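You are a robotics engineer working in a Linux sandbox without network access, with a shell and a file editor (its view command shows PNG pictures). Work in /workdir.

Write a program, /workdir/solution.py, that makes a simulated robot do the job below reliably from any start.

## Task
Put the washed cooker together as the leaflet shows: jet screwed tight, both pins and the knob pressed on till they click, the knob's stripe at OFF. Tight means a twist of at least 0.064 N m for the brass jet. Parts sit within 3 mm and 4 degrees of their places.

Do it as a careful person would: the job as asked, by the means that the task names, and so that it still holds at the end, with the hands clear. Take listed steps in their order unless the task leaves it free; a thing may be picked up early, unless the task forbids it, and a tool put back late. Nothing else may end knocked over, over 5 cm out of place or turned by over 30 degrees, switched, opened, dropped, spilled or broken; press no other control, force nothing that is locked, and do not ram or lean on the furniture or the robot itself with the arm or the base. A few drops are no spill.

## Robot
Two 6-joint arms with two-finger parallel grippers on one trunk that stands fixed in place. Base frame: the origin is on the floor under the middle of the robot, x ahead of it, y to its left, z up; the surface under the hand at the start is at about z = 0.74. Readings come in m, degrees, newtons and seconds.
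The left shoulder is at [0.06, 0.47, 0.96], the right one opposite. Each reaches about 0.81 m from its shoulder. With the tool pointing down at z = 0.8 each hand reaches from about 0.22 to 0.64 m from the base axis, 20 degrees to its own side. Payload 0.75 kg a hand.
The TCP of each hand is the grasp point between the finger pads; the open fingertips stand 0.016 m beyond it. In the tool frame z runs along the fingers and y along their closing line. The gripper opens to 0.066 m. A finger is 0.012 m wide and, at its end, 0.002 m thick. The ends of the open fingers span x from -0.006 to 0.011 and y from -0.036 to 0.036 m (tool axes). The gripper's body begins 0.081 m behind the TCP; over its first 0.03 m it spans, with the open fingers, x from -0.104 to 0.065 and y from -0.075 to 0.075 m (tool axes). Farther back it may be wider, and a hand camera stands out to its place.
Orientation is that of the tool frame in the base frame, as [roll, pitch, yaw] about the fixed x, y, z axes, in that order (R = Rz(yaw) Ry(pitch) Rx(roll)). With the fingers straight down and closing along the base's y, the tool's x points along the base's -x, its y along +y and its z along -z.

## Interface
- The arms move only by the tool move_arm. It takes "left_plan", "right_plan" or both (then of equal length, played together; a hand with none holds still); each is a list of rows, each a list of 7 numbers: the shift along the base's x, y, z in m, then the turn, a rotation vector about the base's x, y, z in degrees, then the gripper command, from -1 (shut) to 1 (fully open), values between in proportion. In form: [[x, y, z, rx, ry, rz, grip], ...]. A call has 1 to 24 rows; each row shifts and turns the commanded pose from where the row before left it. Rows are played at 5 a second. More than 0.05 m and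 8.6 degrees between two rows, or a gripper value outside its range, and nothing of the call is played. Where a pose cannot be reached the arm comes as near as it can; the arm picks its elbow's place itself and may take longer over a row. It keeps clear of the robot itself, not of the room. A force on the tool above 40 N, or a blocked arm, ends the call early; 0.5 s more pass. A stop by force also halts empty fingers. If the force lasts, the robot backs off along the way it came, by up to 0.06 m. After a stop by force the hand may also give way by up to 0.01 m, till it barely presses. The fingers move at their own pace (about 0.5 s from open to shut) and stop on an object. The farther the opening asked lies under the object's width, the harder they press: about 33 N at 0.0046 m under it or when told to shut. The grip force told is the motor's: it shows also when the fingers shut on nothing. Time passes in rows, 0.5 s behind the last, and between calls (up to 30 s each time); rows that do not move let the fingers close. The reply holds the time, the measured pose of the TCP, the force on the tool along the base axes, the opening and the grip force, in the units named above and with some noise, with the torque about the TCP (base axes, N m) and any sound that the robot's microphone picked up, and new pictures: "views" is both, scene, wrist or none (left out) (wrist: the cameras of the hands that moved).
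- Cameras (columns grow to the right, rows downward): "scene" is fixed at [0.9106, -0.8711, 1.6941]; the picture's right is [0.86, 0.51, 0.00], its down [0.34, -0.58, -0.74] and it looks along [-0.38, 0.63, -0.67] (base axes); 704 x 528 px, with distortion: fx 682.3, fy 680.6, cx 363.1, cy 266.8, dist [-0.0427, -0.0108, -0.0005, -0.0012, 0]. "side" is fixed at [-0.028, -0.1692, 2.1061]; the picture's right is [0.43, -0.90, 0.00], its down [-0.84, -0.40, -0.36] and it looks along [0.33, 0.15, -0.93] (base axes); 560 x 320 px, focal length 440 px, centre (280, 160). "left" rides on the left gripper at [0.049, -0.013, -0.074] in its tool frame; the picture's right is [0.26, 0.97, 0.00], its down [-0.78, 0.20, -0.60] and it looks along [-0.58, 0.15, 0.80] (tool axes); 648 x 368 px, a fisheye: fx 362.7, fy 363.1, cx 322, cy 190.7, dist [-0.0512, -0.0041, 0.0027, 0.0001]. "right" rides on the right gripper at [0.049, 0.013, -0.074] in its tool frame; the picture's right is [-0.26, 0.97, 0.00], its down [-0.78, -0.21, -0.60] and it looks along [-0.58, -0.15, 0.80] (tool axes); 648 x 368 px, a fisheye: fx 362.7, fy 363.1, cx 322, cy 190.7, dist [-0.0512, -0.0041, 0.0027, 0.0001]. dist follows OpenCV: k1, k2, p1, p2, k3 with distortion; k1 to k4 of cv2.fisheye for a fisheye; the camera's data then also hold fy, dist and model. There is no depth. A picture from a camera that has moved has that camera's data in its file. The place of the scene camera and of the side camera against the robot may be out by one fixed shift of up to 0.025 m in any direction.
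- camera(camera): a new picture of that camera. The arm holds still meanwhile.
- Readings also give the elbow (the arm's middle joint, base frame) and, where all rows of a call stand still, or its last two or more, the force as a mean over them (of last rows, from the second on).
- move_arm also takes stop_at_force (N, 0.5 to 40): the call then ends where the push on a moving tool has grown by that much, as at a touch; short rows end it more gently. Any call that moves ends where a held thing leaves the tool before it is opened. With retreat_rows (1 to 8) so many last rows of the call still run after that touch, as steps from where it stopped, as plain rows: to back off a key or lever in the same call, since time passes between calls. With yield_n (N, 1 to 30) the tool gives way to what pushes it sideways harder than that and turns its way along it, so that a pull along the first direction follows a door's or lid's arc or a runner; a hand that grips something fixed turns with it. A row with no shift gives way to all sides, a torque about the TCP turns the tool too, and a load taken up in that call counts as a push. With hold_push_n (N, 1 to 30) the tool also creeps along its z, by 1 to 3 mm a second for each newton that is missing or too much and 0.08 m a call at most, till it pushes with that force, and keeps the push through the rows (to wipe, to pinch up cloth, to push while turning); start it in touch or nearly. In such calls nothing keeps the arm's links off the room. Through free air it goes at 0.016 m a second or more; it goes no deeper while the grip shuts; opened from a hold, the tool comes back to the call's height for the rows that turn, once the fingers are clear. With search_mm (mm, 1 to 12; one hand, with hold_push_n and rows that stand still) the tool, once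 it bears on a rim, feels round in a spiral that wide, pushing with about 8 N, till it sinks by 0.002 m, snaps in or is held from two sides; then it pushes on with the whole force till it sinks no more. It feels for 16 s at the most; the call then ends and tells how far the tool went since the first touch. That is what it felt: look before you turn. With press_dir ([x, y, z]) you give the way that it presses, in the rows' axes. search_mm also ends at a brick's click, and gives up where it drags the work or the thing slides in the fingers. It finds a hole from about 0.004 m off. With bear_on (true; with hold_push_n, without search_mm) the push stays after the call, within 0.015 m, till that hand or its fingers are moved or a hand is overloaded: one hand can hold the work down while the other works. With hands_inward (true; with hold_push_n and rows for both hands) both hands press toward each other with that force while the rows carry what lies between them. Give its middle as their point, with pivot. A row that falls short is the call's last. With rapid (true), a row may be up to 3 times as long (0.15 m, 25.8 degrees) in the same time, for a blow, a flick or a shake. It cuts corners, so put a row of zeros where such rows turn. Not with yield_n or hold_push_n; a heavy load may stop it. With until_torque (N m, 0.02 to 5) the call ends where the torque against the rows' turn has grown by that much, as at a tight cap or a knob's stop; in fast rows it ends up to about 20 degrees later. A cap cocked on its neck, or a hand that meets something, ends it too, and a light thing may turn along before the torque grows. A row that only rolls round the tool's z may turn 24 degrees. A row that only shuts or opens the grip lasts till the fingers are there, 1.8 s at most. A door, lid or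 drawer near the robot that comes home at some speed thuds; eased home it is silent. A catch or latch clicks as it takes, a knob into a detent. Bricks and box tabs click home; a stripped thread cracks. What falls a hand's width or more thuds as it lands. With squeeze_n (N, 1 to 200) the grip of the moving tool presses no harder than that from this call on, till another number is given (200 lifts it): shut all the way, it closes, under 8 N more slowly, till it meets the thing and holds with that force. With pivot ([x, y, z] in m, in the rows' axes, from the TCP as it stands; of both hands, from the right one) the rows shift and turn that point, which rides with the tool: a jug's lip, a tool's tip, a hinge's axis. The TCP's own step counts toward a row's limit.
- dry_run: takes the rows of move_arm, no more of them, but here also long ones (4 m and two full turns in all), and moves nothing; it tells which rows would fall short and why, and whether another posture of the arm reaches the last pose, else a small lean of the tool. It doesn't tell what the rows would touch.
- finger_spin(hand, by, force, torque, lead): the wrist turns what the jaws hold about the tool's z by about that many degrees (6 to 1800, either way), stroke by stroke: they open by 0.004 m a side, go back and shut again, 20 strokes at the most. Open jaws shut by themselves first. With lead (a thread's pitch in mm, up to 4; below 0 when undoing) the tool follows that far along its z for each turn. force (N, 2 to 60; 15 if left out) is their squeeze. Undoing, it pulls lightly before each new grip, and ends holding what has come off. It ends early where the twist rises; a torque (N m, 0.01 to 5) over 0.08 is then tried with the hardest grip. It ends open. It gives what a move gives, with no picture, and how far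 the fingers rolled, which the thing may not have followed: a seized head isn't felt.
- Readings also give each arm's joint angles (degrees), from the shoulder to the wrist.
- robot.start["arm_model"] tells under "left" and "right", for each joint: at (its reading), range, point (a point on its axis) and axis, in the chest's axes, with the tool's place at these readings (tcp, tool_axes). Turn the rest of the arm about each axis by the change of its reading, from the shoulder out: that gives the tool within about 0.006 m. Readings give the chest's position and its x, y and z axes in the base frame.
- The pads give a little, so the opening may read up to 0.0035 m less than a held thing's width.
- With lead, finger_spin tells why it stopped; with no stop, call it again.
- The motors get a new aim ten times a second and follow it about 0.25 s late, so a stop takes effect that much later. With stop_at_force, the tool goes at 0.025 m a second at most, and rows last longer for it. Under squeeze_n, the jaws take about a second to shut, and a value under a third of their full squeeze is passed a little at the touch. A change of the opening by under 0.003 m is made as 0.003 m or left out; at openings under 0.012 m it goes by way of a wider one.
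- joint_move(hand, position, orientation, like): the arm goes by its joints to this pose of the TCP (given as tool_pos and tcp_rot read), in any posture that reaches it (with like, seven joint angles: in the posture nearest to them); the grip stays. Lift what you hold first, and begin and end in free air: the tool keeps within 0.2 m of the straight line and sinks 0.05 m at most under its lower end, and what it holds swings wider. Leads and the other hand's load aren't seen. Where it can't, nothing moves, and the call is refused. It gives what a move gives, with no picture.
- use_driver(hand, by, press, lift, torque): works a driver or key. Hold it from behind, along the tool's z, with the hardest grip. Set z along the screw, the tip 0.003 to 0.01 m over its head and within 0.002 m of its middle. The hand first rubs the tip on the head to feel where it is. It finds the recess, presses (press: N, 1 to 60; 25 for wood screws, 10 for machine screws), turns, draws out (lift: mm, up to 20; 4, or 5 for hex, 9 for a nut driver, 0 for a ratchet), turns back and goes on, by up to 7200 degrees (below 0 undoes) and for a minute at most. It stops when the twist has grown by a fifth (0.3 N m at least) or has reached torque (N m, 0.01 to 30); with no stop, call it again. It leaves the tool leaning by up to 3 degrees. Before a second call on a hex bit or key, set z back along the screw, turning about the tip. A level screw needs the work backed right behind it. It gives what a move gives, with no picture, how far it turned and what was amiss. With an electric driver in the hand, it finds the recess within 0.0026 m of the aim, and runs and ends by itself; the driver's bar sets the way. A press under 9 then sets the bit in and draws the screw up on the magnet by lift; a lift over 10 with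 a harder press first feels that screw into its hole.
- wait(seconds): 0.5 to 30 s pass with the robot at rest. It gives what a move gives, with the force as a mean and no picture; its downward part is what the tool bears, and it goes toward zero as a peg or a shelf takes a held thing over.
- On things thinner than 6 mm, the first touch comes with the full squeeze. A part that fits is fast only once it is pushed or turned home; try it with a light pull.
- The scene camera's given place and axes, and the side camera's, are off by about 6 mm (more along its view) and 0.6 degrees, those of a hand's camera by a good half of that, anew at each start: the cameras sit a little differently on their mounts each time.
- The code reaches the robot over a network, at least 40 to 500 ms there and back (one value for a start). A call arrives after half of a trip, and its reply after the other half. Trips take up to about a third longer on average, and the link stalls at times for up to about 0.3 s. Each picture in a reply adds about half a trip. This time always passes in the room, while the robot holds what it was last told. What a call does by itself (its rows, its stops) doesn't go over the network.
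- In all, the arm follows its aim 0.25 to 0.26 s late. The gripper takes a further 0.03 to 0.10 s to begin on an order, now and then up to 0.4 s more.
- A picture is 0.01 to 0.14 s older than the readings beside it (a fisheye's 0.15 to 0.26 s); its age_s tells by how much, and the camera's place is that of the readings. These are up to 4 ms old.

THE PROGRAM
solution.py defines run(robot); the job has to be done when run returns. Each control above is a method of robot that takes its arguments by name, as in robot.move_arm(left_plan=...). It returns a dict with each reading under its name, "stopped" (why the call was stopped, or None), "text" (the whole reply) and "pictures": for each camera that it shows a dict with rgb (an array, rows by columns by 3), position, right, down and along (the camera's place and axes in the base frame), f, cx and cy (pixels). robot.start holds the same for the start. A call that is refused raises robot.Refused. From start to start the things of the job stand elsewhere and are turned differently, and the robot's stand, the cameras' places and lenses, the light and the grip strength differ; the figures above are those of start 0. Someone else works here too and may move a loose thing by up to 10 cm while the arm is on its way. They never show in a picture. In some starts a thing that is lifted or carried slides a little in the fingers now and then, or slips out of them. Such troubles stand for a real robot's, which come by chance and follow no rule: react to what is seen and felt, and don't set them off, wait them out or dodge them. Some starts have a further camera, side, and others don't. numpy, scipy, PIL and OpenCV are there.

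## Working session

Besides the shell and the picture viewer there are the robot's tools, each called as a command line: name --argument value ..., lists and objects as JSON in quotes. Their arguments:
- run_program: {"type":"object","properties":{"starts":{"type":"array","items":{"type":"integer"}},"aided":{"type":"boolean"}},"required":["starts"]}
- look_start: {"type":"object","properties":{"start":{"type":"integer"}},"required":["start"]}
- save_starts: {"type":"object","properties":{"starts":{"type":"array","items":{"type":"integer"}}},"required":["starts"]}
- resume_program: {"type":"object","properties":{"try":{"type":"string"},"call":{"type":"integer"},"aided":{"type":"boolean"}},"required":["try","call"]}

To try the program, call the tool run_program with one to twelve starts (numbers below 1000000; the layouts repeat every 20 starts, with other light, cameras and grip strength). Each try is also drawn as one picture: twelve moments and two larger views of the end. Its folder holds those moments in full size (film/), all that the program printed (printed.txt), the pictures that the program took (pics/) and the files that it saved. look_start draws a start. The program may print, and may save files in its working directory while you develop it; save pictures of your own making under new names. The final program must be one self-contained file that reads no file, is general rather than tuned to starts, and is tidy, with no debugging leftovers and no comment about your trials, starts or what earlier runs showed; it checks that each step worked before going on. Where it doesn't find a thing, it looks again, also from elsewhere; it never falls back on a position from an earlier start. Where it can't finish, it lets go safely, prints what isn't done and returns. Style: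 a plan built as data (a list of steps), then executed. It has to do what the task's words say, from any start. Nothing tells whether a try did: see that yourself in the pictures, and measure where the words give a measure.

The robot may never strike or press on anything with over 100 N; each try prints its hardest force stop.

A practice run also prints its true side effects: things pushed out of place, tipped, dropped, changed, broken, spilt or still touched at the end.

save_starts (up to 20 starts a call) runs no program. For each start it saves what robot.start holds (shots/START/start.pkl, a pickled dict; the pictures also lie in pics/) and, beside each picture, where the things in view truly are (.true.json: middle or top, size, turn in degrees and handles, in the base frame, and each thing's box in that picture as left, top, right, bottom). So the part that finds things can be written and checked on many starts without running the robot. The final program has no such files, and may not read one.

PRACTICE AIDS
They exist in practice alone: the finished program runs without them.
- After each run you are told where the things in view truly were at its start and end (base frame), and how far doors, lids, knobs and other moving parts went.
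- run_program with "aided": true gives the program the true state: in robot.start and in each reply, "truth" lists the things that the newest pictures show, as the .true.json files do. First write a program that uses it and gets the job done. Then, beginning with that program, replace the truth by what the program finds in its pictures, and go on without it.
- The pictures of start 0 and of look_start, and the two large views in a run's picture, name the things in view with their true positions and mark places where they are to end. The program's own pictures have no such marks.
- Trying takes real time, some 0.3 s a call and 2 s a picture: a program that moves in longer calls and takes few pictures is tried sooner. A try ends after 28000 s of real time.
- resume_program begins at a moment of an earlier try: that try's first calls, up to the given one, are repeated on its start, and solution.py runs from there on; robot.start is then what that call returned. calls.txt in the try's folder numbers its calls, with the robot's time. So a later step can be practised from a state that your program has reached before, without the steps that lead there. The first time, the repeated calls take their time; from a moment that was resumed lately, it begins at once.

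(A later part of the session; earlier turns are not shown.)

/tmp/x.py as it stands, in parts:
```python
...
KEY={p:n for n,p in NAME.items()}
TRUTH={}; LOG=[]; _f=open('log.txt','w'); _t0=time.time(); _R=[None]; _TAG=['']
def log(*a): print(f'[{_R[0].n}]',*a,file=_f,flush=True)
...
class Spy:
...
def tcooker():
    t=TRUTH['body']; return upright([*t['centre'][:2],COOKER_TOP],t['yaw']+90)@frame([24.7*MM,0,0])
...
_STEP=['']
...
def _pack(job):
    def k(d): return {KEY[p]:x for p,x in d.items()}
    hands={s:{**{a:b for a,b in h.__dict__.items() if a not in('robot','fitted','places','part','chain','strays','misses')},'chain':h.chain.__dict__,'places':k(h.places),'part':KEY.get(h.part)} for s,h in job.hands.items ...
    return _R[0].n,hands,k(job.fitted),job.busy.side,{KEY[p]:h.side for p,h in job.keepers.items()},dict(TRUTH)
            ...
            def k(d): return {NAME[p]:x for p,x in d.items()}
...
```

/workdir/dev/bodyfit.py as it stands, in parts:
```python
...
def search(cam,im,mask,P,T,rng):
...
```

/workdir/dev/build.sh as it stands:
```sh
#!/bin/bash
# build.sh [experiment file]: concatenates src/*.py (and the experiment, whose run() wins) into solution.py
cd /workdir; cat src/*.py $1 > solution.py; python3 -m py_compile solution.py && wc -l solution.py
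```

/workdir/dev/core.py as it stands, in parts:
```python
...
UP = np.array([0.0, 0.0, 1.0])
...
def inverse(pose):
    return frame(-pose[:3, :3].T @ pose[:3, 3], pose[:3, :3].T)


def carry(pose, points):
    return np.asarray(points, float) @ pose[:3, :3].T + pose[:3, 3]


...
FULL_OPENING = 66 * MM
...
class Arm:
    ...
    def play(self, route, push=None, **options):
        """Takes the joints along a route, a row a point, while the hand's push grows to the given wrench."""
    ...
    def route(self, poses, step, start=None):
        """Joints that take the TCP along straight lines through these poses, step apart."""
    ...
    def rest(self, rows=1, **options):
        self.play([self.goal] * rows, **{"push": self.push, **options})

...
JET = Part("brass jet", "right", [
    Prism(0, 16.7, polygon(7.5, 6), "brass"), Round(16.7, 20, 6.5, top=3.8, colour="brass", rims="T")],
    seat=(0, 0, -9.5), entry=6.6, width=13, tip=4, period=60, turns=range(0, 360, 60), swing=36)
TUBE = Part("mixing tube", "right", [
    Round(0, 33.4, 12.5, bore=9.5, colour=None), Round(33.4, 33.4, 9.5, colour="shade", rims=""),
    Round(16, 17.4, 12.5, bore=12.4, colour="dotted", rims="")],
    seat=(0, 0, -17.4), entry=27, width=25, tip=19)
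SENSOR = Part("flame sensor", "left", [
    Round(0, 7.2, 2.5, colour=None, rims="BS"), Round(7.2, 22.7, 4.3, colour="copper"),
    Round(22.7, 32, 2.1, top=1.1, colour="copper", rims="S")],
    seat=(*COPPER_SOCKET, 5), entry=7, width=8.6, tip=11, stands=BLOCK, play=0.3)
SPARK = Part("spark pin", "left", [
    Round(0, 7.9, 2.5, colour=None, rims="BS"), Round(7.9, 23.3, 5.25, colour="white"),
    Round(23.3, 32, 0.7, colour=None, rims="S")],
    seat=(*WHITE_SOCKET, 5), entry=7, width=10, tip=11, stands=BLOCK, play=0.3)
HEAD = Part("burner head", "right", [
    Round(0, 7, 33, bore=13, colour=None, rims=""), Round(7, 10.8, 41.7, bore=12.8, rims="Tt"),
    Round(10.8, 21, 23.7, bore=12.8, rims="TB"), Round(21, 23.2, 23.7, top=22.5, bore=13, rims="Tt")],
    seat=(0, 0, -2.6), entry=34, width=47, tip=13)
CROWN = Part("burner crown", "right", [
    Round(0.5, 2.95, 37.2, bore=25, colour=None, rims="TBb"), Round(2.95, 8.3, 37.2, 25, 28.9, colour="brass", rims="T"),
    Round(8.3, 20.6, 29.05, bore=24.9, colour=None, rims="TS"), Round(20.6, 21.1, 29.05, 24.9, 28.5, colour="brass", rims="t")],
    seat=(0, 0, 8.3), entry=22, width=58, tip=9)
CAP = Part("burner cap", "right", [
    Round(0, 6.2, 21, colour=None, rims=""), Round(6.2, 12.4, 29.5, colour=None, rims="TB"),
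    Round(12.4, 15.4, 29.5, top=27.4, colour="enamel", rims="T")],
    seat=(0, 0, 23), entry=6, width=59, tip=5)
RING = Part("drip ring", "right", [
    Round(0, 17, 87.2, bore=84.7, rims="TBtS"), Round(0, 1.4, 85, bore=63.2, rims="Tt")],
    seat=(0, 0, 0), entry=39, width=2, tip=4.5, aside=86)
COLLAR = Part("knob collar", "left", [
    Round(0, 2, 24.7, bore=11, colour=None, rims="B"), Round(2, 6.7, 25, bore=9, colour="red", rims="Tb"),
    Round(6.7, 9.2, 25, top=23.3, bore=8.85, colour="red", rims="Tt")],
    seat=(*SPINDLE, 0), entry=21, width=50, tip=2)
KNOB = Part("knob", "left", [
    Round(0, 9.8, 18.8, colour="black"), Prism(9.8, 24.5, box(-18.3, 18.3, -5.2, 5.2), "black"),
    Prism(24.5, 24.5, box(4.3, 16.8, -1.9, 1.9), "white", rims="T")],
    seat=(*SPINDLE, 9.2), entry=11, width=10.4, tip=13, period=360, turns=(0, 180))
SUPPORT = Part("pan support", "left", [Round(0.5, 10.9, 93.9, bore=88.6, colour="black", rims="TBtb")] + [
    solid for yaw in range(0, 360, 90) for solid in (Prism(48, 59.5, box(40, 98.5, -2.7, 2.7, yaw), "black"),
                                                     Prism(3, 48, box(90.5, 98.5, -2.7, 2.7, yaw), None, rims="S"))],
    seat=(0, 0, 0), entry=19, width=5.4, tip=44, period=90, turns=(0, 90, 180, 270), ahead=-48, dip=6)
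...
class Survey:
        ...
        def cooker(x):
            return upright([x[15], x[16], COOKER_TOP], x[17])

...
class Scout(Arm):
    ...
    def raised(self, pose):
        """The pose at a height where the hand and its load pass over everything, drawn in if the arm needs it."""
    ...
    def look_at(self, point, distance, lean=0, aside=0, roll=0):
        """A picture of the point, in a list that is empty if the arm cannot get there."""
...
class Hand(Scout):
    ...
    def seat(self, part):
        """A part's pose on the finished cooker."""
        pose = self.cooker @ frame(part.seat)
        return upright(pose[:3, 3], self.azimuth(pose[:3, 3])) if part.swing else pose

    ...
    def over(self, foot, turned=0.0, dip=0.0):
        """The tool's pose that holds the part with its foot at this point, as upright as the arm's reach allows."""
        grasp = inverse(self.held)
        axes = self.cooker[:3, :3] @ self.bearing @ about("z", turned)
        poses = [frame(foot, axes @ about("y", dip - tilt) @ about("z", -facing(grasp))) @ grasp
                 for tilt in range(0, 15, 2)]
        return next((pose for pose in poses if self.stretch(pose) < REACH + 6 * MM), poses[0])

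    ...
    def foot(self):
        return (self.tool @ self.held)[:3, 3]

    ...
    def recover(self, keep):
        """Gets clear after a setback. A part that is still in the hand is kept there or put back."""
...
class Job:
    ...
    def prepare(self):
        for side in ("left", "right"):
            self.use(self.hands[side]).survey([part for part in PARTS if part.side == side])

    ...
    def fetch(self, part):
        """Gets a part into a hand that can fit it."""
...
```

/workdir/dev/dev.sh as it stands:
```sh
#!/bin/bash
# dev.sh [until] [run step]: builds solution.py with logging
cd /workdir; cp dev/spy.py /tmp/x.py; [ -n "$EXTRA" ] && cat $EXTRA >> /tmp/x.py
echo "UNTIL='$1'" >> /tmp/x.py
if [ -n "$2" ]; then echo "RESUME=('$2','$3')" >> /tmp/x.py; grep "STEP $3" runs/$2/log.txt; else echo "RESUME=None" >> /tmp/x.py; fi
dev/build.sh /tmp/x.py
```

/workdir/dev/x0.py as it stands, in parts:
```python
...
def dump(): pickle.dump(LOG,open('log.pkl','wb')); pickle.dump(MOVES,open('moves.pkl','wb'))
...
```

```bash
cd /workdir; for r in 024_start0 031_start0 031_start10 035_start3 037_start28 037_start29 038_start31; do echo == $r; grep -n -B3 -A1 "left the tool\|slipped out" runs/$r/log.txt | cut -c1-150 | head -6; done; echo; grep -h "  held" runs/03[1-9]*/log.txt runs/040*/log.txt | python3 -c "
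import sys,re,numpy as np
n=0
for l in sys.stdin:
    m=re.search(r'held \[([^\]]*)\]',l); v=np.array(m.group(1).split(),float); n+=1
    if np.linalg.norm(v[:3])>2.5 or abs(v[3:]).max()>3: print(l.strip()[:140])
print(n)" | tail -32; sed -n 120,132p runs/037_start24/log.txt | cut -c1-160; sed -n 184,194p runs/037_start25/log.txt | cut -c1-160;  sed -n 246,257p runs/037_start38/log.txt | cut -c1-160
```

```text
== 024_start0
36-  [317] closed miss [ 2.2 -0.3  0.9  0.2 -0.  -0.3] F [-3.5 -3.5  2.6] T [  5. -15.  -3.] open 46.8 32.9
37-  [320] lifted miss [ 13.5   0.7 -57.2   1.9  -3.7  -0.9] F [ 1.1  1.4 -5.5] T [  9. -12.  -5.] open 46.8 32.4
38-head held [ 0.2  0.   0.3  0.3 -0.   0. ] 0.67 truth [-1.9  1.3 -5.1] 4
39:  call 322 move_arm STOP stopped in row 7 (right hand): the held thing left the tool; the commanded pose is now the measured one
40-head held [ 0.  -0.5 -0.6 -0.4  0.7 -0. ] 0.11 truth [ -62.6 -194.6 -107.5] 13
== 031_start0
156-[612]   pick lean 33 azimuth 60 radial 14 facing 45 radial 48
157-[615]   settle 2 [ 0.6 -0.7 -0.4 -0.1 -0.1  0.1]
158-[621]   sink [-1.2  0.5 -0.7 -0.1 -0.   0.1] F [-1.6, -0.2, 3.2] 101/0.68 229/0.71
159:[626]    STOP stopped in row 11 (right hand): the held thing left the tool; the commanded pose is now the measured one
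160-[626]    HEARD thud
161:[626]   RECOVER <run_path>.Setback: stopped in row 11 (right hand): the held thing left the tool; the commanded pose is now the measured one
== 031_start10
73-[485]   RECOVER <run_path>.Setback: the right arm cannot reach [0.4 0.  0.9]
74-[487]   RECOVER <run_path>.Setback: the right arm cannot reach [0.4 0.  0.9]
75-[489]   RECOVER <run_path>.Setback: the right arm cannot reach [0.4 0.  0.9]
76:[491]    STOP stopped in row 4 (right hand): the held thing left the tool; the commanded pose is now the measured one
77-[491] CRASH Traceback (most recent call last):
== 035_start3
47-left_elbow: [0.056, 0.471, 1.266]
48-right_t
49-[202]    seen [-0.6  0.1  1.5] yaw err 0.3 101/0.72
50:[203]    STOP stopped in row 3 (right hand): the held thing left the tool; the commanded pose is now the measured one
51:[203]   RECOVER <run_path>.Setback: stopped in row 3 (right hand): the held thing left the tool; the commanded pose is now the measured one
52-[209]   see_cooker True [-0.2 -0.5  0.   0.   0.  -0.1] 291/0.67
== 037_start28
47-[183]   stroke 36 False [13.6 13.6] T [-4 17] turned -70.0 T-seat [ 0.4 -0.3  0. ] yaw -118 Ttilt 0
48-[186]    STOP stopped in row 4 (right hand): the torque grew by the amount asked; the commande
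49-[186]   stroke 28 True [13.6 13.6] T [  0 -13] turned -11.0 T-seat [ 0.4 -0.3  0. ] yaw -129 Ttilt 0
50:[189]    STOP stopped in row 3 (right hand): the held thing left the tool; the commanded pose 
51:[189]   RECOVER  stopped in row 3 (right hand): the held thing left the tool; the commanded pose is now the None
52-[195]   see_cooker True [ 0.4 -0.   0.   0.   0.  -0.1] 273/0.65
== 037_start29
34-[149]     push 5.0 [-5.1  0.6  6.8] rot [ 0.4  1.7 -0.2] F [-5.7, -6.3, -13.7] T-seat [-0.7  0.3  6. ] yaw -156 Ttilt 1
35-[150]     push 8.0 [-2.   1.8  9.3] rot [ 0.3  1.  -0. ] F [6.5, 7.7, -14.5] T-seat [-0.7 -0.2  8. ] yaw -156 Ttilt 2
36-[153]   held [-1.  -0.5  7.5  0.8 -8.5  1.2] 47/0.31 96/0.69 95/0.69 21 open 13.7 T-err [-2.8 -4.7  1.8] yaw -2 Ttilt 8
37:[154]    STOP stopped in row 3 (right hand): the held thing left the tool; the commanded pose 
38:[154]   RECOVER  stopped in row 3 (right hand): the held thing left the tool; the commanded pose is now the {'name': 'brass jet', 'centre': [0.457,
39-[169]   found right [452.5 -38.5 807.3] T-err [-0.6 -4.9  4.3] yaw 1 Ttilt 0 looks 4
== 038_start31
126-[424]   left T-seat [0.4 0.2 0. ] yaw 174 Ttilt 0 -> T-seat [0.4 0.6 0. ] yaw 174 Ttilt 0
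127-[426]   settle 1 [-0.2  0.3 -0.4 -0.  -0.1  0.2]
128-[431]   sink [-0.2  0.2  0.4  0.2 -0.1  0.2] F [-0.3, 0.6, 3.6] 266/0.60
129:[434]    STOP stopped in row 4 (right hand): the held thing left the tool; the commanded pose 
130-[434] S first 16 sq 200 thr 0.15 open 12.2->0.0 ff 32.8 before [-0.6 -1.1 -0.4] shut [-0.9  0.6 -0.6] after [4.  1.6 4. ] at -3 T -0.05 turned 0.0
--

[1446]   held [ 4.2  0.   0.5 -0.   3.7  0. ] 204/0.59 56/0.22 87/0.28 21 open 5.6 T-err [-0.5  2.6 10.3] yaw 1 Ttilt 5
[1534]   held [ 2.6  0.1 -0.1 -0.1  2.2 -0.1] 234/0.55 73/0.20 141/0.34 21 open 5.6 T-err [-0.5  0.8  5.1] yaw -0 Ttilt 2
[1562]   held [ 2.5  0.5 -0.3 -0.4  2.1  0.3] 247/0.56 67/0.18 156/0.32 21 open 5.6 T-err [-0.8  0.2  5.4] yaw 1 Ttilt 2
[106]   held [-6.5 -0.3  0.7 -0.5  0.1 -3.5] 30/0.40 15/0.16 19/0.20 21 open 1.8 T-err [-1.2 -1.7  0.5] Ttilt 0
[106]   held [-3.9  0.1 -2.   0.2  1.1 -2.3] 21/0.33 11/0.12 11/0.14 21 open 1.0 T-err [-1.3 -1.1  1.1] Ttilt 0
[105]   held [ 4.2  0.2 -0.6 -0.3 -0.7  2.5] 34/0.45 19/0.20 20/0.21 21 open 1.1 T-err [1.5 0.9 3.8] Ttilt 2
[764]   held [ 2.7 -0.4  2.6 -0.7 -0.2  1.4] 34/0.42 15/0.20 40/0.47 21 open 1.5 T-err [-0.1 -0.4  5.7] Ttilt 3
[362]   held [-1.5  0.2  0.1 -0.1 -3.8  0. ] 56/0.62 27/0.34 20/0.24 21 open 9.0 T-err [ 1.4 -1.5  0. ] Ttilt 3
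[456]   held [ 2.1 -0.1  1.7  0.1  1.1 -0. ] 194/0.75 1 open 46.4 T-err [ 0.6 -0.7  2.2] Ttilt 1
[459]   held [ 1.3 -0.   3.5 -0.1 -1.   0.2] 58/0.23 69/0.23 61/0.22 21 open 46.1 T-err [-1.3  0.6  2.5] Ttilt 2
[653]   held [-6.5 -0.2 -1.9 -0.5  0.9 -3.5] 26/0.35 19/0.19 18/0.20 21 open 1.8 T-err [-1.7 -2.5  3.3] Ttilt 1
[720]   held [ 0.8  0.1 -0.5 -0.6  8.6  0.3] 185/0.82 1 open 48.2 T-err [-0.3 -0.9  5. ] Ttilt 8
[286]   held [ 2.   0.1  3.2 -0.2  1.3  0.5] 96/0.43 91/0.42 92/0.43 21 open 23.2 T-err [-1.8 -0.8  0.9] Ttilt 1
[610]   held [-4.8  0.2 -1.  -0.1  0.4 -2.6] 22/0.37 12/0.14 5/0.07 21 open 1.2 T-err [-1.8  0.1  2.1] Ttilt 1
[613]   held [-0.4  0.4  4.5 -0.5  0.6 -0.4] 36/0.55 22/0.26 53/0.76 21 open 1.2 T-err [-0.7  1.4  6.2] Ttilt 3
[639]   held [ 0.8  0.5  5.1 -0.6  1.3  0.1] 38/0.52 22/0.22 58/0.74 21 open 1.2 T-err [-0.5  1.6  4.4] Ttilt 2
[665]   held [ 1.4 -0.4  9.1 -1.   3.8 -0.3] 18/0.23 28/0.27 26/0.29 21 open 1.2 T-err [1.6 1.4 5.4] Ttilt 4
[577]   held [-5.2 -0.   0.2 -0.1  3.7 -3.2] 15/0.29 10/0.15 16/0.29 21 open 1.7 T-err [-1.8 -2.1  3. ] Ttilt 1
[564]   held [-1.1  0.1  0.1 -0.1 -3.5  0. ] 166/0.61 62/0.21 54/0.18 21 open 46.7 T-err [-0.9  0.2  3.7] Ttilt 3
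[709]   held [ 0.8 -0.   5.4  0.1  4.6  1.1] 73/0.45 67/0.48 103/0.63 21 open 10.9 T-err [-3.8  0.1  0.8] yaw -3 Ttilt 2
[755]   held [ 5.2 -0.2  1.4  0.2  4.2 -0.1] 199/0.70 1 open 5.6 T-err [-3.8 -0.5  9.1] yaw 1 Ttilt 5
[153]   held [-1.  -0.5  7.5  0.8 -8.5  1.2] 47/0.31 96/0.69 95/0.69 21 open 13.7 T-err [-2.8 -4.7  1.8] yaw -2 Ttilt 8
[418]   held [-2.1  0.   0.5  0.1 -6.5 -0. ] 61/0.58 24/0.24 26/0.26 21 open 7.5 T-err [ 1.6 -3.4  0.6] Ttilt 10
[779]   held [ 0.6 -0.  -0.5  0.1  8.4 -0.1] 191/0.85 1 open 48.9 T-err [-0.7  0.1  3.5] Ttilt 8
[1013]   held [ 4.4  0.2  3.9 -0.1  4.8 -0. ] 128/0.70 1 open 5.5 T-err [-2.5  0.4 14.4] yaw 0 Ttilt 7
[1016]   held [ 2.4 -0.1  1.8  0.   3.1 -0. ] 144/0.74 1 open 5.5 T-err [-2.5  0.3 10. ] yaw -0 Ttilt 4
[773]   held [-6.2 -0.1 -1.  -0.4  0.2 -3.4] 27/0.34 17/0.16 17/0.18 21 open 1.7 T-err [-9.5 -6.8  2.7] Ttilt 1
[571]   held [ 3.   0.5  2.8 -1.   2.7  2.1] 74/0.30 86/0.34 100/0.40 21 open 56.4 T-err [-0.6  0.4  0.3] Ttilt 1
[650]   held [-2.8 -0.4 -0.1 -0.2  2.1 -1.7] 26/0.43 10/0.14 19/0.30 21 open 2.0 T-err [-0.1 -2.2  1. ] Ttilt 1
[933]   held [ 4.1 -0.2  4.   0.2  5.1 -0. ] 103/0.80 1 open 5.6 T-err [-2.2 -0.4  8.2] yaw -0 Ttilt 4
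[979]   held [ 3.9 -0.2  2.8  0.1  3.6  0.1] 118/0.77 1 open 5.6 T-err [-2.1 -1.2  7.2] yaw -0 Ttilt 3
572
[421]   sink [ 0.5 -2.2 -4.1 -0.3  0.  -0.7] F [7.3, 10.8, -2.3] 379/0.71
[427]   left T-seat [0.6 0.4 0.5] yaw 169 Ttilt 0 -> T-seat [0.6 0.4 0.5] yaw 169 Ttilt 0
[436]   inspect [ 0.2 -0.   0.6] [-1.3 -0.4  0. ] 138/0.71 cooker 355/0.72 352/0. | T-seat [0.6 0.4 0.5] yaw 169 Ttilt 0
[436] STEP head 1184s
[439]   found right [ 399.8 -180.4  744.3] T-err [1.1 0.  0.3] Ttilt 0 looks 1
[439]   pick lean 27 azimuth 84 radial 40 facing 50 radial 49
[443]   settle 3 [-0.4 -0.7  0.5  0.1  0.1 -0. ]
[449]   sink [-1.4 -1.2 -0.1  0.   0.2  0.2] F [-5.7, -2.1, 2.8] 243/0.81 446/0.72
[456]   held [ 2.1 -0.1  1.7  0.1  1.1 -0. ] 194/0.75 1 open 46.4 T-err [ 0.6 -0.7  2.2] Ttilt 1
[459]   held [ 1.3 -0.   3.5 -0.1 -1.   0.2] 58/0.23 69/0.23 61/0.22 21 open 46.1 T-err [-1.3  0.6  2.5] Ttilt 2
[459]   see_cooker True [-0.4  0.3  0.   0.   0.  -0.1] 157/0.71
[462]   settle 3 [0.  0.2 0.3 0.  0.2 0.3]
[469]   sink [ 0.8  0.4  3.4  0.4 -0.2  0.2] F [-3.4, -4.0, 8.7] T-seat [1.3 0.1 0.1] yaw -31 Ttilt 3
[626]   see_cooker True [ 0.3  0.1  0.   0.   0.  -0.3] 271/0.70
[633]   settle 7 [ 1.5  1.6 11.   0.1 -0.3  0.1]
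[634]   sink [ 1.7  2.1 50.8  0.1 -0.2  0.2] F [5.4, 7.0, -1.8] T-seat [ 1.3  0.  43.5] yaw 63 Ttilt 1
[639]   held [ 0.8  0.5  5.1 -0.6  1.3  0.1] 38/0.52 22/0.22 58/0.74 21 open 1.2 T-err [-0.5  1.6  4.4] Ttilt 2
[639]   see_cooker True [-0.4  0.1  0.   0.   0.  -0.1] 290/0.69
[646]   settle 7 [ 1.9  1.5 12.1  0.1 -0.1  0.1]
[647]   sink [ 1.5  1.4 52.4 -0.1  0.1  0.2] F [-3.7, -3.8, -4.1] T-seat [ 1.3  1.  50.5] yaw 63 Ttilt 1
[652]   held [ 0.  -0.2  0.1 -0.  -0.1  0. ] 59/0.76 1 open 1.2 T-err [0.3 1.  2.8] Ttilt 1
[652]   see_cooker True [ 0.2 -0.   0.   0.   0.  -0.1] 285/0.68
[659]   settle 7 [ 0.9  2.4 10.5  0.1 -0.   0. ]
[660]   sink [ 0.3  2.  51.3 -0.2  0.3  0.4] F [-1.7, -1.3, -3.9] T-seat [-1.7  1.  35.5] yaw 63 Ttilt 4
[828]   settle 2 [-0.1  0.6  1.4  0.2  0.1 -0.1]
[834]   sink [-0.6  0.1 -0.7 -0.  -0.1  0. ] F [-0.3, -0.3, 2.8] 205/0.74 358/0.75
[841]   held [-0.3  0.2  0.3  0.1 -0.1  0.3] 135/0.68 1 open 10.9 T-err [-3.5 -1.4  1.5] yaw -0 Ttilt 0
[844]   held [ 0.  -0.   0.4  0.2 -0.1  0.1] 129/0.65 1 open 10.9 T-err [-0.4 -1.3  1.6] yaw 0 Ttilt 1
[844]   see_cooker False [0. 0. 0. 0. 0. 0.] 21/0.69
[847]   find_cooker left [-0.4  0.   0.   0.   0.   0.2]
[850]   held [-0.1 -0.   0.2  0.1 -0.   0.1] 130/0.66 1 open 10.9 T-err [-0.3 -0.6  1.2] yaw -1 Ttilt 1
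[850]   see_cooker False [0. 0. 0. 0. 0. 0.] 20/0.63
[853]   find_cooker left [ 0.  -0.1  0.   0.   0.   0. ]
[861]   settle 8 [-0.4  0.3  1.4  0.  -0.1  0.1]
[863]   sink [ 0.  -1.1  6.3 -0.4 -0.1  0.1] F [0.5, -0.2, 17.8] T-seat [ 49.7 193.5  -8.7] yaw -30 Ttilt 0
[868]   held [ 0.9 -0.8  0.5 -0.1  2.  -0.3] 114/0.57 92/0.52 140/0.69 21 open 10.9 T-err [-0.5  0.6  5.2] yaw 0 Ttilt 1
```

```bash
cd /workdir; cat > /tmp/e2.py <<'EOF'

START=int(_os.getcwd().split('start')[-1]); _rng=np.random.default_rng(START+1)
def run(robot):
    robot=Spy(robot); job=Job(robot); job.prepare()
    try:
        for p in [JET,TUBE,HEAD,CROWN,CAP,RING,SENSOR,SPARK,COLLAR,KNOB,SUPPORT]:
            _STEP[0]=KEY[p]; log('STEP',KEY[p])
            try:
                h=job.fetch(p)
                goal=h.raised(h.over(h.seat(p)[:3,3]+(p.entry+0.012)*UP)); route=h.route([goal],0.025)
                cut=int(_rng.uniform(0,0.85)*len(route)); 
                rows=[]; old=h.call
                def call(control,**k):
                    for r in k[h.side+'_plan'][cut:]: r[6]=float(min(1,2*(p.width+0.012)/FULL_OPENING-1))
                    return old(control,**k)
                h.call=call
                try: h.play((route[:cut+4]+[route[:cut+4][-1]]*4)[:24])
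                finally: del h.call
                h.grip=FULL_OPENING; foot=h.foot; h.part=None; h.rest(5)
                _TAG[0]='dropped'; h.look_at([*foot[:2],0.77],280)
                t=TRUTH[KEY[p]]; c=np.array(t['centre']); at=carry(h.cooker@inverse(tcooker()),c)
                log('DROPPED',KEY[p],round(cut/len(route),2),'foot',foot*1e3,'->',c*1e3,'on cooker',carry(inverse(tcooker()),c)*1e3,'tilt',t['tilt'],t['foot_top_z'])
                _TAG[0]='close'
                for aside,d in ((0,170),(-25,220),(25,220)): h.look_at(at+_rng.normal(0,0.008,3)*[1,1,0],d if p.radius<0.05 else d+90,aside=aside)
                _TAG[0]=''
            except Setback as s:
                log('SETBACK',s); job.busy.recover(False)
            pickle.dump(_pack(job),open(f'cp_{KEY[p]}.pkl','wb'))
    except Exception: log('CRASH',traceback.format_exc())
    pickle.dump(LOG,open('log.pkl','wb'))
EOF
EXTRA=/tmp/e2.py dev/dev.sh
```

```text
1986 solution.py
```

run_program --starts '[43,44,46,47,48,49]' --aided true

```text
start 43: the program ran to its end; ended at 894 s after 499 calls; force stops 0; side effects: none; picture: runs/041_start43/film.png
truly, at the start (base frame, m): spare cooker body middle [0.45, -0.029, 0.785], turned -88.0 degrees; mixing tube middle [0.574, -0.439, 0.761], turned -129.0 degrees; burner head middle [0.337, -0.257, 0.755], turned -88.0 degrees; brass burner crown middle [0.34, -0.359, 0.754], turned -88.0 degrees; burner cap middle [0.396, -0.442, 0.751], turned -88.0 degrees; drip ring middle [0.508, -0.301, 0.753], turned -88.0 degrees; spare pan support middle [0.498, 0.29, 0.774], turned 12.0 degrees; knob collar middle [0.325, 0.351, 0.748], turned -20.0 degrees; brass jet middle [0.481, -0.441, 0.754], turned 92.0 degrees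; spare cooker knob middle [0.337, 0.287, 0.756], turned -88.0 degrees; spark pin middle [0.341, 0.178, 0.765], turned 92.0 degrees; flame sensor middle [0.339, 0.218, 0.765], turned 92.0 degrees; pin block middle [0.34, 0.198, 0.75], turned -88.0 degrees; burner tray middle [0.448, -0.339, 0.747], turned -88.0 degrees; pan support tray middle [0.456, 0.277, 0.747], turned -88.0 degrees
truly, at the end (base frame, m): spare cooker body middle [0.45, -0.029, 0.785], turned -88.0 degrees; mixing tube middle [0.498, -0.125, 0.827], turned -94.0 degrees; burner head middle [0.348, -0.245, 0.757], turned -87.0 degrees; brass burner crown middle [0.363, -0.297, 0.767], turned -75.0 degrees; burner cap middle [0.449, -0.152, 0.817], turned -5.0 degrees; drip ring middle [0.504, -0.243, 0.793], turned -83.0 degrees; spare pan support middle [0.491, 0.228, 0.779], turned -2.0 degrees; knob collar middle [0.318, 0.352, 0.748], turned -18.0 degrees; brass jet middle [0.48, -0.421, 0.754], turned 94.0 degrees; spare cooker knob middle [0.341, -0.031, 0.823], turned -119.0 degrees; spark pin middle [0.363, 0.134, 0.756], turned 90.0 degrees; flame sensor middle [0.385, 0.034, 0.814], turned -35.0 degrees; pin block middle [0.341, 0.197, 0.75], turned -89.0 degrees; pan support tray middle [0.457, 0.276, 0.747], turned -88.0 degrees; burner tray middle [0.448, -0.339, 0.747], turned -88.0 degrees; cooker leaflet middle [0.768, 0.042, 0.873], turned -94.0 degrees

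start 44: the program ran to its end; ended at 897 s after 499 calls; force stops 0; side effects: none; picture: runs/041_start44/film.png
truly, at the start (base frame, m): spare cooker body middle [0.48, 0.025, 0.785], turned -88.0 degrees; mixing tube middle [0.626, -0.376, 0.761], turned -90.0 degrees; burner head middle [0.408, -0.188, 0.755], turned -90.0 degrees; brass burner crown middle [0.408, -0.29, 0.754], turned -90.0 degrees; burner cap middle [0.461, -0.375, 0.751], turned -90.0 degrees; drip ring middle [0.578, -0.238, 0.753], turned -90.0 degrees; spare pan support middle [0.565, 0.314, 0.774], turned -90.0 degrees; knob collar middle [0.398, 0.414, 0.748], turned 69.0 degrees; brass jet middle [0.546, -0.377, 0.754], turned 90.0 degrees; spare cooker knob middle [0.393, 0.328, 0.756], turned -90.0 degrees; spark pin middle [0.393, 0.219, 0.765], turned 90.0 degrees; flame sensor middle [0.393, 0.259, 0.765], turned 90.0 degrees; burner tray middle [0.516, -0.274, 0.747], turned -90.0 degrees; pin block middle [0.393, 0.239, 0.75], turned -90.0 degrees; pan support tray middle [0.511, 0.314, 0.747], turned -90.0 degrees
truly, at the end (base frame, m): spare cooker body middle [0.48, 0.025, 0.785], turned -88.0 degrees; mixing tube middle [0.626, -0.376, 0.761], turned -90.0 degrees; burner head middle [0.453, -0.088, 0.821], turned -97.0 degrees; brass burner crown middle [0.477, -0.168, 0.754], turned 82.0 degrees; burner cap middle [0.489, -0.143, 0.772], turned -88.0 degrees; drip ring middle [0.579, -0.238, 0.753], turned -90.0 degrees; spare pan support middle [0.57, 0.291, 0.774], turned -96.0 degrees; knob collar middle [0.395, 0.394, 0.748], turned 70.0 degrees; brass jet middle [0.503, -0.243, 0.754], turned 11.0 degrees; spare cooker knob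 middle [0.365, 0.008, 0.823], turned -103.0 degrees; spark pin middle [0.394, 0.172, 0.745], turned 44.0 degrees; flame sensor middle [0.395, 0.196, 0.748], turned 64.0 degrees; pan support tray middle [0.511, 0.314, 0.747], turned -90.0 degrees; pin block middle [0.391, 0.241, 0.75], turned -90.0 degrees; burner tray middle [0.516, -0.274, 0.747], turned -90.0 degrees; cooker leaflet middle [0.808, 0.094, 0.873], turned -86.0 degrees

start 46: the program ran to its end; ended at 825 s after 496 calls; force stops 0; side effects: none; picture: runs/041_start46/film.png
truly, at the start (base frame, m): spare cooker body middle [0.468, -0.012, 0.785], turned -89.0 degrees; mixing tube middle [0.579, -0.435, 0.761], turned 63.0 degrees; burner head middle [0.332, -0.256, 0.755], turned -86.0 degrees; brass burner crown middle [0.338, -0.358, 0.754], turned -86.0 degrees; burner cap middle [0.397, -0.439, 0.751], turned -86.0 degrees; drip ring middle [0.505, -0.295, 0.753], turned -86.0 degrees; spare pan support middle [0.503, 0.288, 0.774], turned -88.0 degrees; knob collar middle [0.327, 0.369, 0.748], turned -88.0 degrees; brass jet middle [0.482, -0.436, 0.754], turned 94.0 degrees; spare cooker knob middle [0.366, 0.308, 0.756], turned -172.0 degrees; spark pin middle [0.335, 0.186, 0.765], turned 92.0 degrees; flame sensor middle [0.333, 0.226, 0.765], turned 92.0 degrees; burner tray middle [0.445, -0.335, 0.747], turned -86.0 degrees; pin block middle [0.334, 0.206, 0.75], turned -88.0 degrees; pan support tray middle [0.449, 0.286, 0.747], turned -88.0 degrees
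truly, at the end (base frame, m): spare cooker body middle [0.468, -0.012, 0.785], turned -89.0 degrees; mixing tube middle [0.476, -0.17, 0.753], turned 2.0 degrees; burner head middle [0.407, -0.185, 0.76], turned 103.0 degrees; brass burner crown middle [0.395, -0.238, 0.754], turned -30.0 degrees; burner cap middle [0.465, -0.112, 0.817], turned 0.0 degrees; drip ring middle [0.508, -0.3, 0.753], turned -85.0 degrees; spare pan support middle [0.507, 0.231, 0.78], turned -101.0 degrees; knob collar middle [0.336, 0.368, 0.748], turned -88.0 degrees; spare cooker knob middle [0.359, -0.04, 0.823], turned -70.0 degrees; spark pin middle [0.395, 0.129, 0.745], turned -78.0 degrees; flame sensor middle [0.421, 0.025, 0.826], turned 60.0 degrees; pan support tray middle [0.449, 0.286, 0.747], turned -88.0 degrees; burner tray middle [0.445, -0.335, 0.747], turned -86.0 degrees; pin block middle [0.333, 0.21, 0.75], turned -88.0 degrees; cooker leaflet middle [0.755, -0.011, 0.873], turned -86.0 degrees

start 47: the program ran to its end; ended at 661 s after 428 calls; force stops 0; side effects: none; picture: runs/041_start47/film.png
truly, at the start (base frame, m): spare cooker body middle [0.436, -0.015, 0.785], turned -93.0 degrees; mixing tube middle [0.568, -0.435, 0.761], turned -88.0 degrees; burner head middle [0.343, -0.254, 0.755], turned -88.0 degrees; brass burner crown middle [0.347, -0.356, 0.754], turned -88.0 degrees; burner cap middle [0.403, -0.439, 0.751], turned -88.0 degrees; drip ring middle [0.515, -0.298, 0.753], turned -88.0 degrees; spare pan support middle [0.463, 0.277, 0.774], turned -1.0 degrees; knob collar middle [0.319, 0.372, 0.748], turned -90.0 degrees; brass jet middle [0.488, -0.438, 0.754], turned 92.0 degrees; spare cooker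 knob middle [0.319, 0.298, 0.756], turned -90.0 degrees; spark pin middle [0.319, 0.189, 0.765], turned 90.0 degrees; flame sensor middle [0.319, 0.229, 0.765], turned 90.0 degrees; pin block middle [0.319, 0.209, 0.75], turned -90.0 degrees; pan support tray middle [0.437, 0.284, 0.747], turned -90.0 degrees; burner tray middle [0.454, -0.336, 0.747], turned -88.0 degrees
truly, at the end (base frame, m): spare cooker body middle [0.436, -0.015, 0.785], turned -93.0 degrees; mixing tube middle [0.566, -0.421, 0.761], turned -86.0 degrees; burner head middle [0.339, -0.256, 0.755], turned -88.0 degrees; brass burner crown middle [0.377, -0.35, 0.754], turned -88.0 degrees; burner cap middle [0.441, -0.115, 0.817], turned -8.0 degrees; drip ring middle [0.492, -0.22, 0.789], turned -71.0 degrees; spare pan support middle [0.459, 0.238, 0.779], turned -29.0 degrees; knob collar middle [0.317, 0.303, 0.773], turned -105.0 degrees; brass jet middle [0.477, -0.321, 0.754], turned 105.0 degrees; spare cooker knob middle [0.318, 0.298, 0.756], turned -90.0 degrees; spark pin middle [0.393, 0.072, 0.826], turned 88.0 degrees; flame sensor middle [0.359, 0.246, 0.748], turned -29.0 degrees; pin block middle [0.318, 0.208, 0.75], turned -89.0 degrees; pan support tray middle [0.437, 0.284, 0.747], turned -90.0 degrees; burner tray middle [0.454, -0.336, 0.747], turned -88.0 degrees

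start 48: the program ran to its end; ended at 798 s after 510 calls; force stops 0; side effects: none; picture: runs/041_start48/film.png
truly, at the start (base frame, m): spare cooker body middle [0.456, -0.025, 0.785], turned -94.0 degrees; mixing tube middle [0.57, -0.433, 0.761], turned -90.0 degrees; burner head middle [0.352, -0.244, 0.755], turned -90.0 degrees; brass burner crown middle [0.352, -0.346, 0.754], turned -90.0 degrees; burner cap middle [0.405, -0.431, 0.751], turned -90.0 degrees; drip ring middle [0.522, -0.294, 0.753], turned -90.0 degrees; spare pan support middle [0.51, 0.286, 0.774], turned -164.0 degrees; knob collar middle [0.328, 0.382, 0.748], turned -84.0 degrees; brass jet middle [0.49, -0.433, 0.754], turned 90.0 degrees; spare cooker knob middle [0.336, 0.309, 0.756], turned -84.0 degrees; spark pin middle [0.348, 0.2, 0.765], turned 96.0 degrees; flame sensor middle [0.344, 0.24, 0.765], turned 96.0 degrees; pin block middle [0.346, 0.22, 0.75], turned -84.0 degrees; pan support tray middle [0.455, 0.307, 0.747], turned -84.0 degrees; burner tray middle [0.46, -0.33, 0.747], turned -90.0 degrees
truly, at the end (base frame, m): spare cooker body middle [0.456, -0.025, 0.785], turned -94.0 degrees; mixing tube middle [0.507, -0.151, 0.827], turned -64.0 degrees; burner head middle [0.428, -0.119, 0.821], turned -93.0 degrees; brass burner crown middle [0.352, -0.35, 0.754], turned -91.0 degrees; burner cap middle [0.414, -0.344, 0.751], turned -90.0 degrees; drip ring middle [0.522, -0.269, 0.758], turned -79.0 degrees; spare pan support middle [0.503, 0.18, 0.811], turned 136.0 degrees; knob collar middle [0.332, 0.196, 0.757], turned 139.0 degrees; brass jet middle [0.487, -0.307, 0.754], turned 119.0 degrees; spare cooker knob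 middle [0.349, -0.042, 0.823], turned -74.0 degrees; spark pin middle [0.382, 0.145, 0.745], turned -143.0 degrees; flame sensor middle [0.371, 0.152, 0.756], turned 102.0 degrees; burner tray middle [0.46, -0.33, 0.747], turned -90.0 degrees; pin block middle [0.351, 0.227, 0.75], turned -85.0 degrees; pan support tray middle [0.458, 0.306, 0.747], turned -84.0 degrees; cooker leaflet middle [0.767, 0.08, 0.873], turned -91.0 degrees

start 49: the program ran to its end; ended at 827 s after 439 calls; force stops 3, the hardest at 46 N; side effects: hob knob is still touched; picture: runs/041_start49/film.png
truly, at the start (base frame, m): spare cooker body middle [0.431, -0.029, 0.785], turned -92.0 degrees; mixing tube middle [0.487, -0.427, 0.761], turned 0.0 degrees; burner head middle [0.302, -0.244, 0.755], turned -90.0 degrees; brass burner crown middle [0.302, -0.346, 0.754], turned -90.0 degrees; burner cap middle [0.355, -0.431, 0.751], turned -90.0 degrees; drip ring middle [0.472, -0.294, 0.753], turned -90.0 degrees; spare pan support middle [0.467, 0.283, 0.774], turned -88.0 degrees; knob collar middle [0.292, 0.364, 0.748], turned -88.0 degrees; brass jet middle [0.44, -0.433, 0.754], turned 90.0 degrees; spare cooker knob middle [0.295, 0.29, 0.756], turned -88.0 degrees; spark pin middle [0.3, 0.181, 0.765], turned 92.0 degrees; flame sensor middle [0.298, 0.221, 0.765], turned 92.0 degrees; pin block middle [0.299, 0.201, 0.75], turned -88.0 degrees; pan support tray middle [0.413, 0.281, 0.747], turned -88.0 degrees; burner tray middle [0.41, -0.33, 0.747], turned -90.0 degrees
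truly, at the end (base frame, m): spare cooker body middle [0.431, -0.029, 0.785], turned -92.0 degrees; mixing tube middle [0.464, -0.104, 0.827], turned 38.0 degrees; burner head middle [0.333, -0.257, 0.755], turned 97.0 degrees; brass burner crown middle [0.392, -0.213, 0.76], turned 37.0 degrees; burner cap middle [0.427, -0.125, 0.817], turned 11.0 degrees; drip ring middle [0.475, -0.267, 0.768], turned -85.0 degrees; spare pan support middle [0.468, 0.283, 0.774], turned -88.0 degrees; knob collar middle [0.301, 0.104, 0.815], turned -79.0 degrees; spare cooker knob middle [0.285, 0.296, 0.757], turned -90.0 degrees; pin block middle [0.298, 0.201, 0.75], turned -89.0 degrees; pan support tray middle [0.414, 0.281, 0.747], turned -88.0 degrees; burner tray middle [0.41, -0.329, 0.747], turned -90.0 degrees
```

```bash
cd /workdir; python3 - <<'EOF'
import glob,re,collections
D=collections.defaultdict(list)
for f in sorted(glob.glob('/workdir/runs/041*/log.txt')):
    s=f.split('/')[-2][-2:]
    for l in open(f):
        m=re.search(r'DROPPED (\w+) (\S+) foot \[([^\]]*)\] -> \[([^\]]*)\] on cooker \[([^\]]*)\] tilt (\d+)',l)
        if m:
            a=[float(x) for x in m[3].split()]; b=[float(x) for x in m[4].split()]
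            D[m[1]].append(f"{s}:t{m[6]} z{b[2]:.0f} d{((a[0]-b[0])**2+(a[1]-b[1])**2)**.5:.0f}")
        elif 'SETBACK' in l or 'CRASH' in l or 'STOP' in l: print(s,l.strip()[:150])
for k,v in D.items(): print(k,' | '.join(v))
EOF
grep -B14 -m1 "STOP" runs/041_start49/log.txt | cut -c1-180
```

```text
44 [179] SETBACK the mixing tube is not to be seen
44 [286] SETBACK the fingers met something beside the drip ring
46 [270] SETBACK the fingers met something beside the drip ring
47 [191] SETBACK the burner crown has been moved
47 [390] SETBACK the left arm fell short
49 [429]    STOP stopped in row 12 (left hand): the force on the tool passed its limit at 40 N (t
49 [434]    STOP stopped in row 15 (left hand): the force on the tool passed its limit at 46 N (t
49 [434] SETBACK stopped in row 15 (left hand): the force on the tool passed its limit at 46 N (the readings are from after the stop); the commanded pose
49 [439]    STOP stopped in row 15 (left hand): the force on the tool passed its limit at 43 N (t
49 [439] CRASH Traceback (most recent call last):
49 log('SETBACK',s); job.busy.recover(False)
jet 43:t0 z754 d103 | 44:t90 z754 d156 | 46:t58 z759 d114 | 47:t0 z754 d112 | 48:t0 z754 d86 | 49:t0 z750 d96
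tube 43:t0 z827 d110 | 46:t90 z753 d91 | 47:t0 z761 d114 | 48:t0 z827 d106 | 49:t0 z827 d73
head 43:t2 z757 d101 | 44:t0 z821 d101 | 46:t0 z821 d106 | 47:t0 z755 d102 | 48:t0 z821 d99 | 49:t180 z755 d149
crown 43:t20 z767 d98 | 44:t180 z755 d157 | 46:t0 z754 d124 | 48:t0 z754 d94 | 49:t150 z767 d132
cap 43:t0 z817 d102 | 44:t0 z772 d102 | 46:t0 z817 d99 | 47:t0 z817 d107 | 48:t0 z751 d96 | 49:t0 z817 d92
ring 43:t28 z793 d143 | 47:t26 z789 d162 | 48:t4 z758 d119 | 49:t10 z768 d183
sensor 43:t90 z814 d85 | 44:t90 z748 d99 | 46:t0 z826 d77 | 47:t90 z748 d181 | 48:t0 z756 d97 | 49:t90 z744 d92
spark 43:t0 z756 d94 | 44:t90 z745 d83 | 46:t90 z745 d70 | 47:t0 z826 d57 | 48:t90 z745 d121 | 49:t0 z765 d95
collar 43:t0 z748 d98 | 44:t0 z748 d99 | 46:t0 z748 d94 | 47:t0 z773 d104 | 48:t156 z757 d173 | 49:t0 z815 d110
knob 43:t0 z823 d69 | 44:t0 z823 d68 | 46:t0 z823 d63 | 48:t0 z823 d66
supp 43:t3 z779 d90 | 44:t0 z774 d97 | 46:t4 z780 d86 | 47:t3 z779 d113 | 48:t25 z811 d166
[390] STEP knob
[393]     spot False 0.80 0.80 at [289.4 283.9 744.6] tilt 0 153
[393]   found left [289.4 283.9 744.6] T-err [-0.3 -0.6  0.6] yaw 0 Ttilt 0 looks 1
[393]   leg 48 left (array([-135.,   60.,    0.]), 0, 'right') (0,) 2s
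[393]   pick lean 0 azimuth 1 radial -39 facing 57 radial -67
[395]   settle 1 [-0.8  0.4  0.1  0.  -0.   0.2]
[401]   sink [-0.6  1.2 -0.3 -0.   0.1  0.1] F [1.5, -0.2, 2.1] 197/0.70 371/0.74
[408]   held [-0.5  0.2  0.1  0.2  0.   0.1] 148/0.68 1 open 10.9 T-err [-1.  -0.4  1.3] yaw 1 Ttilt 0
[411]   held [ 0.1  0.1 -0.1 -0.2  0.1 -0.1] 130/0.60 101/0.54 103/0.54 21 open 10.9 T-err [-0.  -0.   1.1] yaw 0 Ttilt 1
[411]   see_cooker True [0.9 1.  0.  0.  0.  0.3] 122/0.76
[418]   settle 7 [ 0.2 -0.9  3.7 -0.5 -0.3 -0. ]
[420]   sink [ 1.7 -4.6  7.7 -1.2 -0.6  0.2] F [2.3, -2.3, 38.4] T-seat [ -2.7 144.6  -1.7] yaw 60 Ttilt 4
[426]   held [-1.4  0.1  0.  -0.3 -4.1  0.2] 130/0.61 107/0.60 80/0.38 21 open 10.9 T-err [ 0.2 -0.  -0.1] yaw 1 Ttilt 2
[426]   see_cooker True [ 0.4 -0.   0.   0.   0.   0.1] 90/0.75
[429]    STOP stopped in row 12 (left hand): the force on the tool passed its limit at 40 N (t
```

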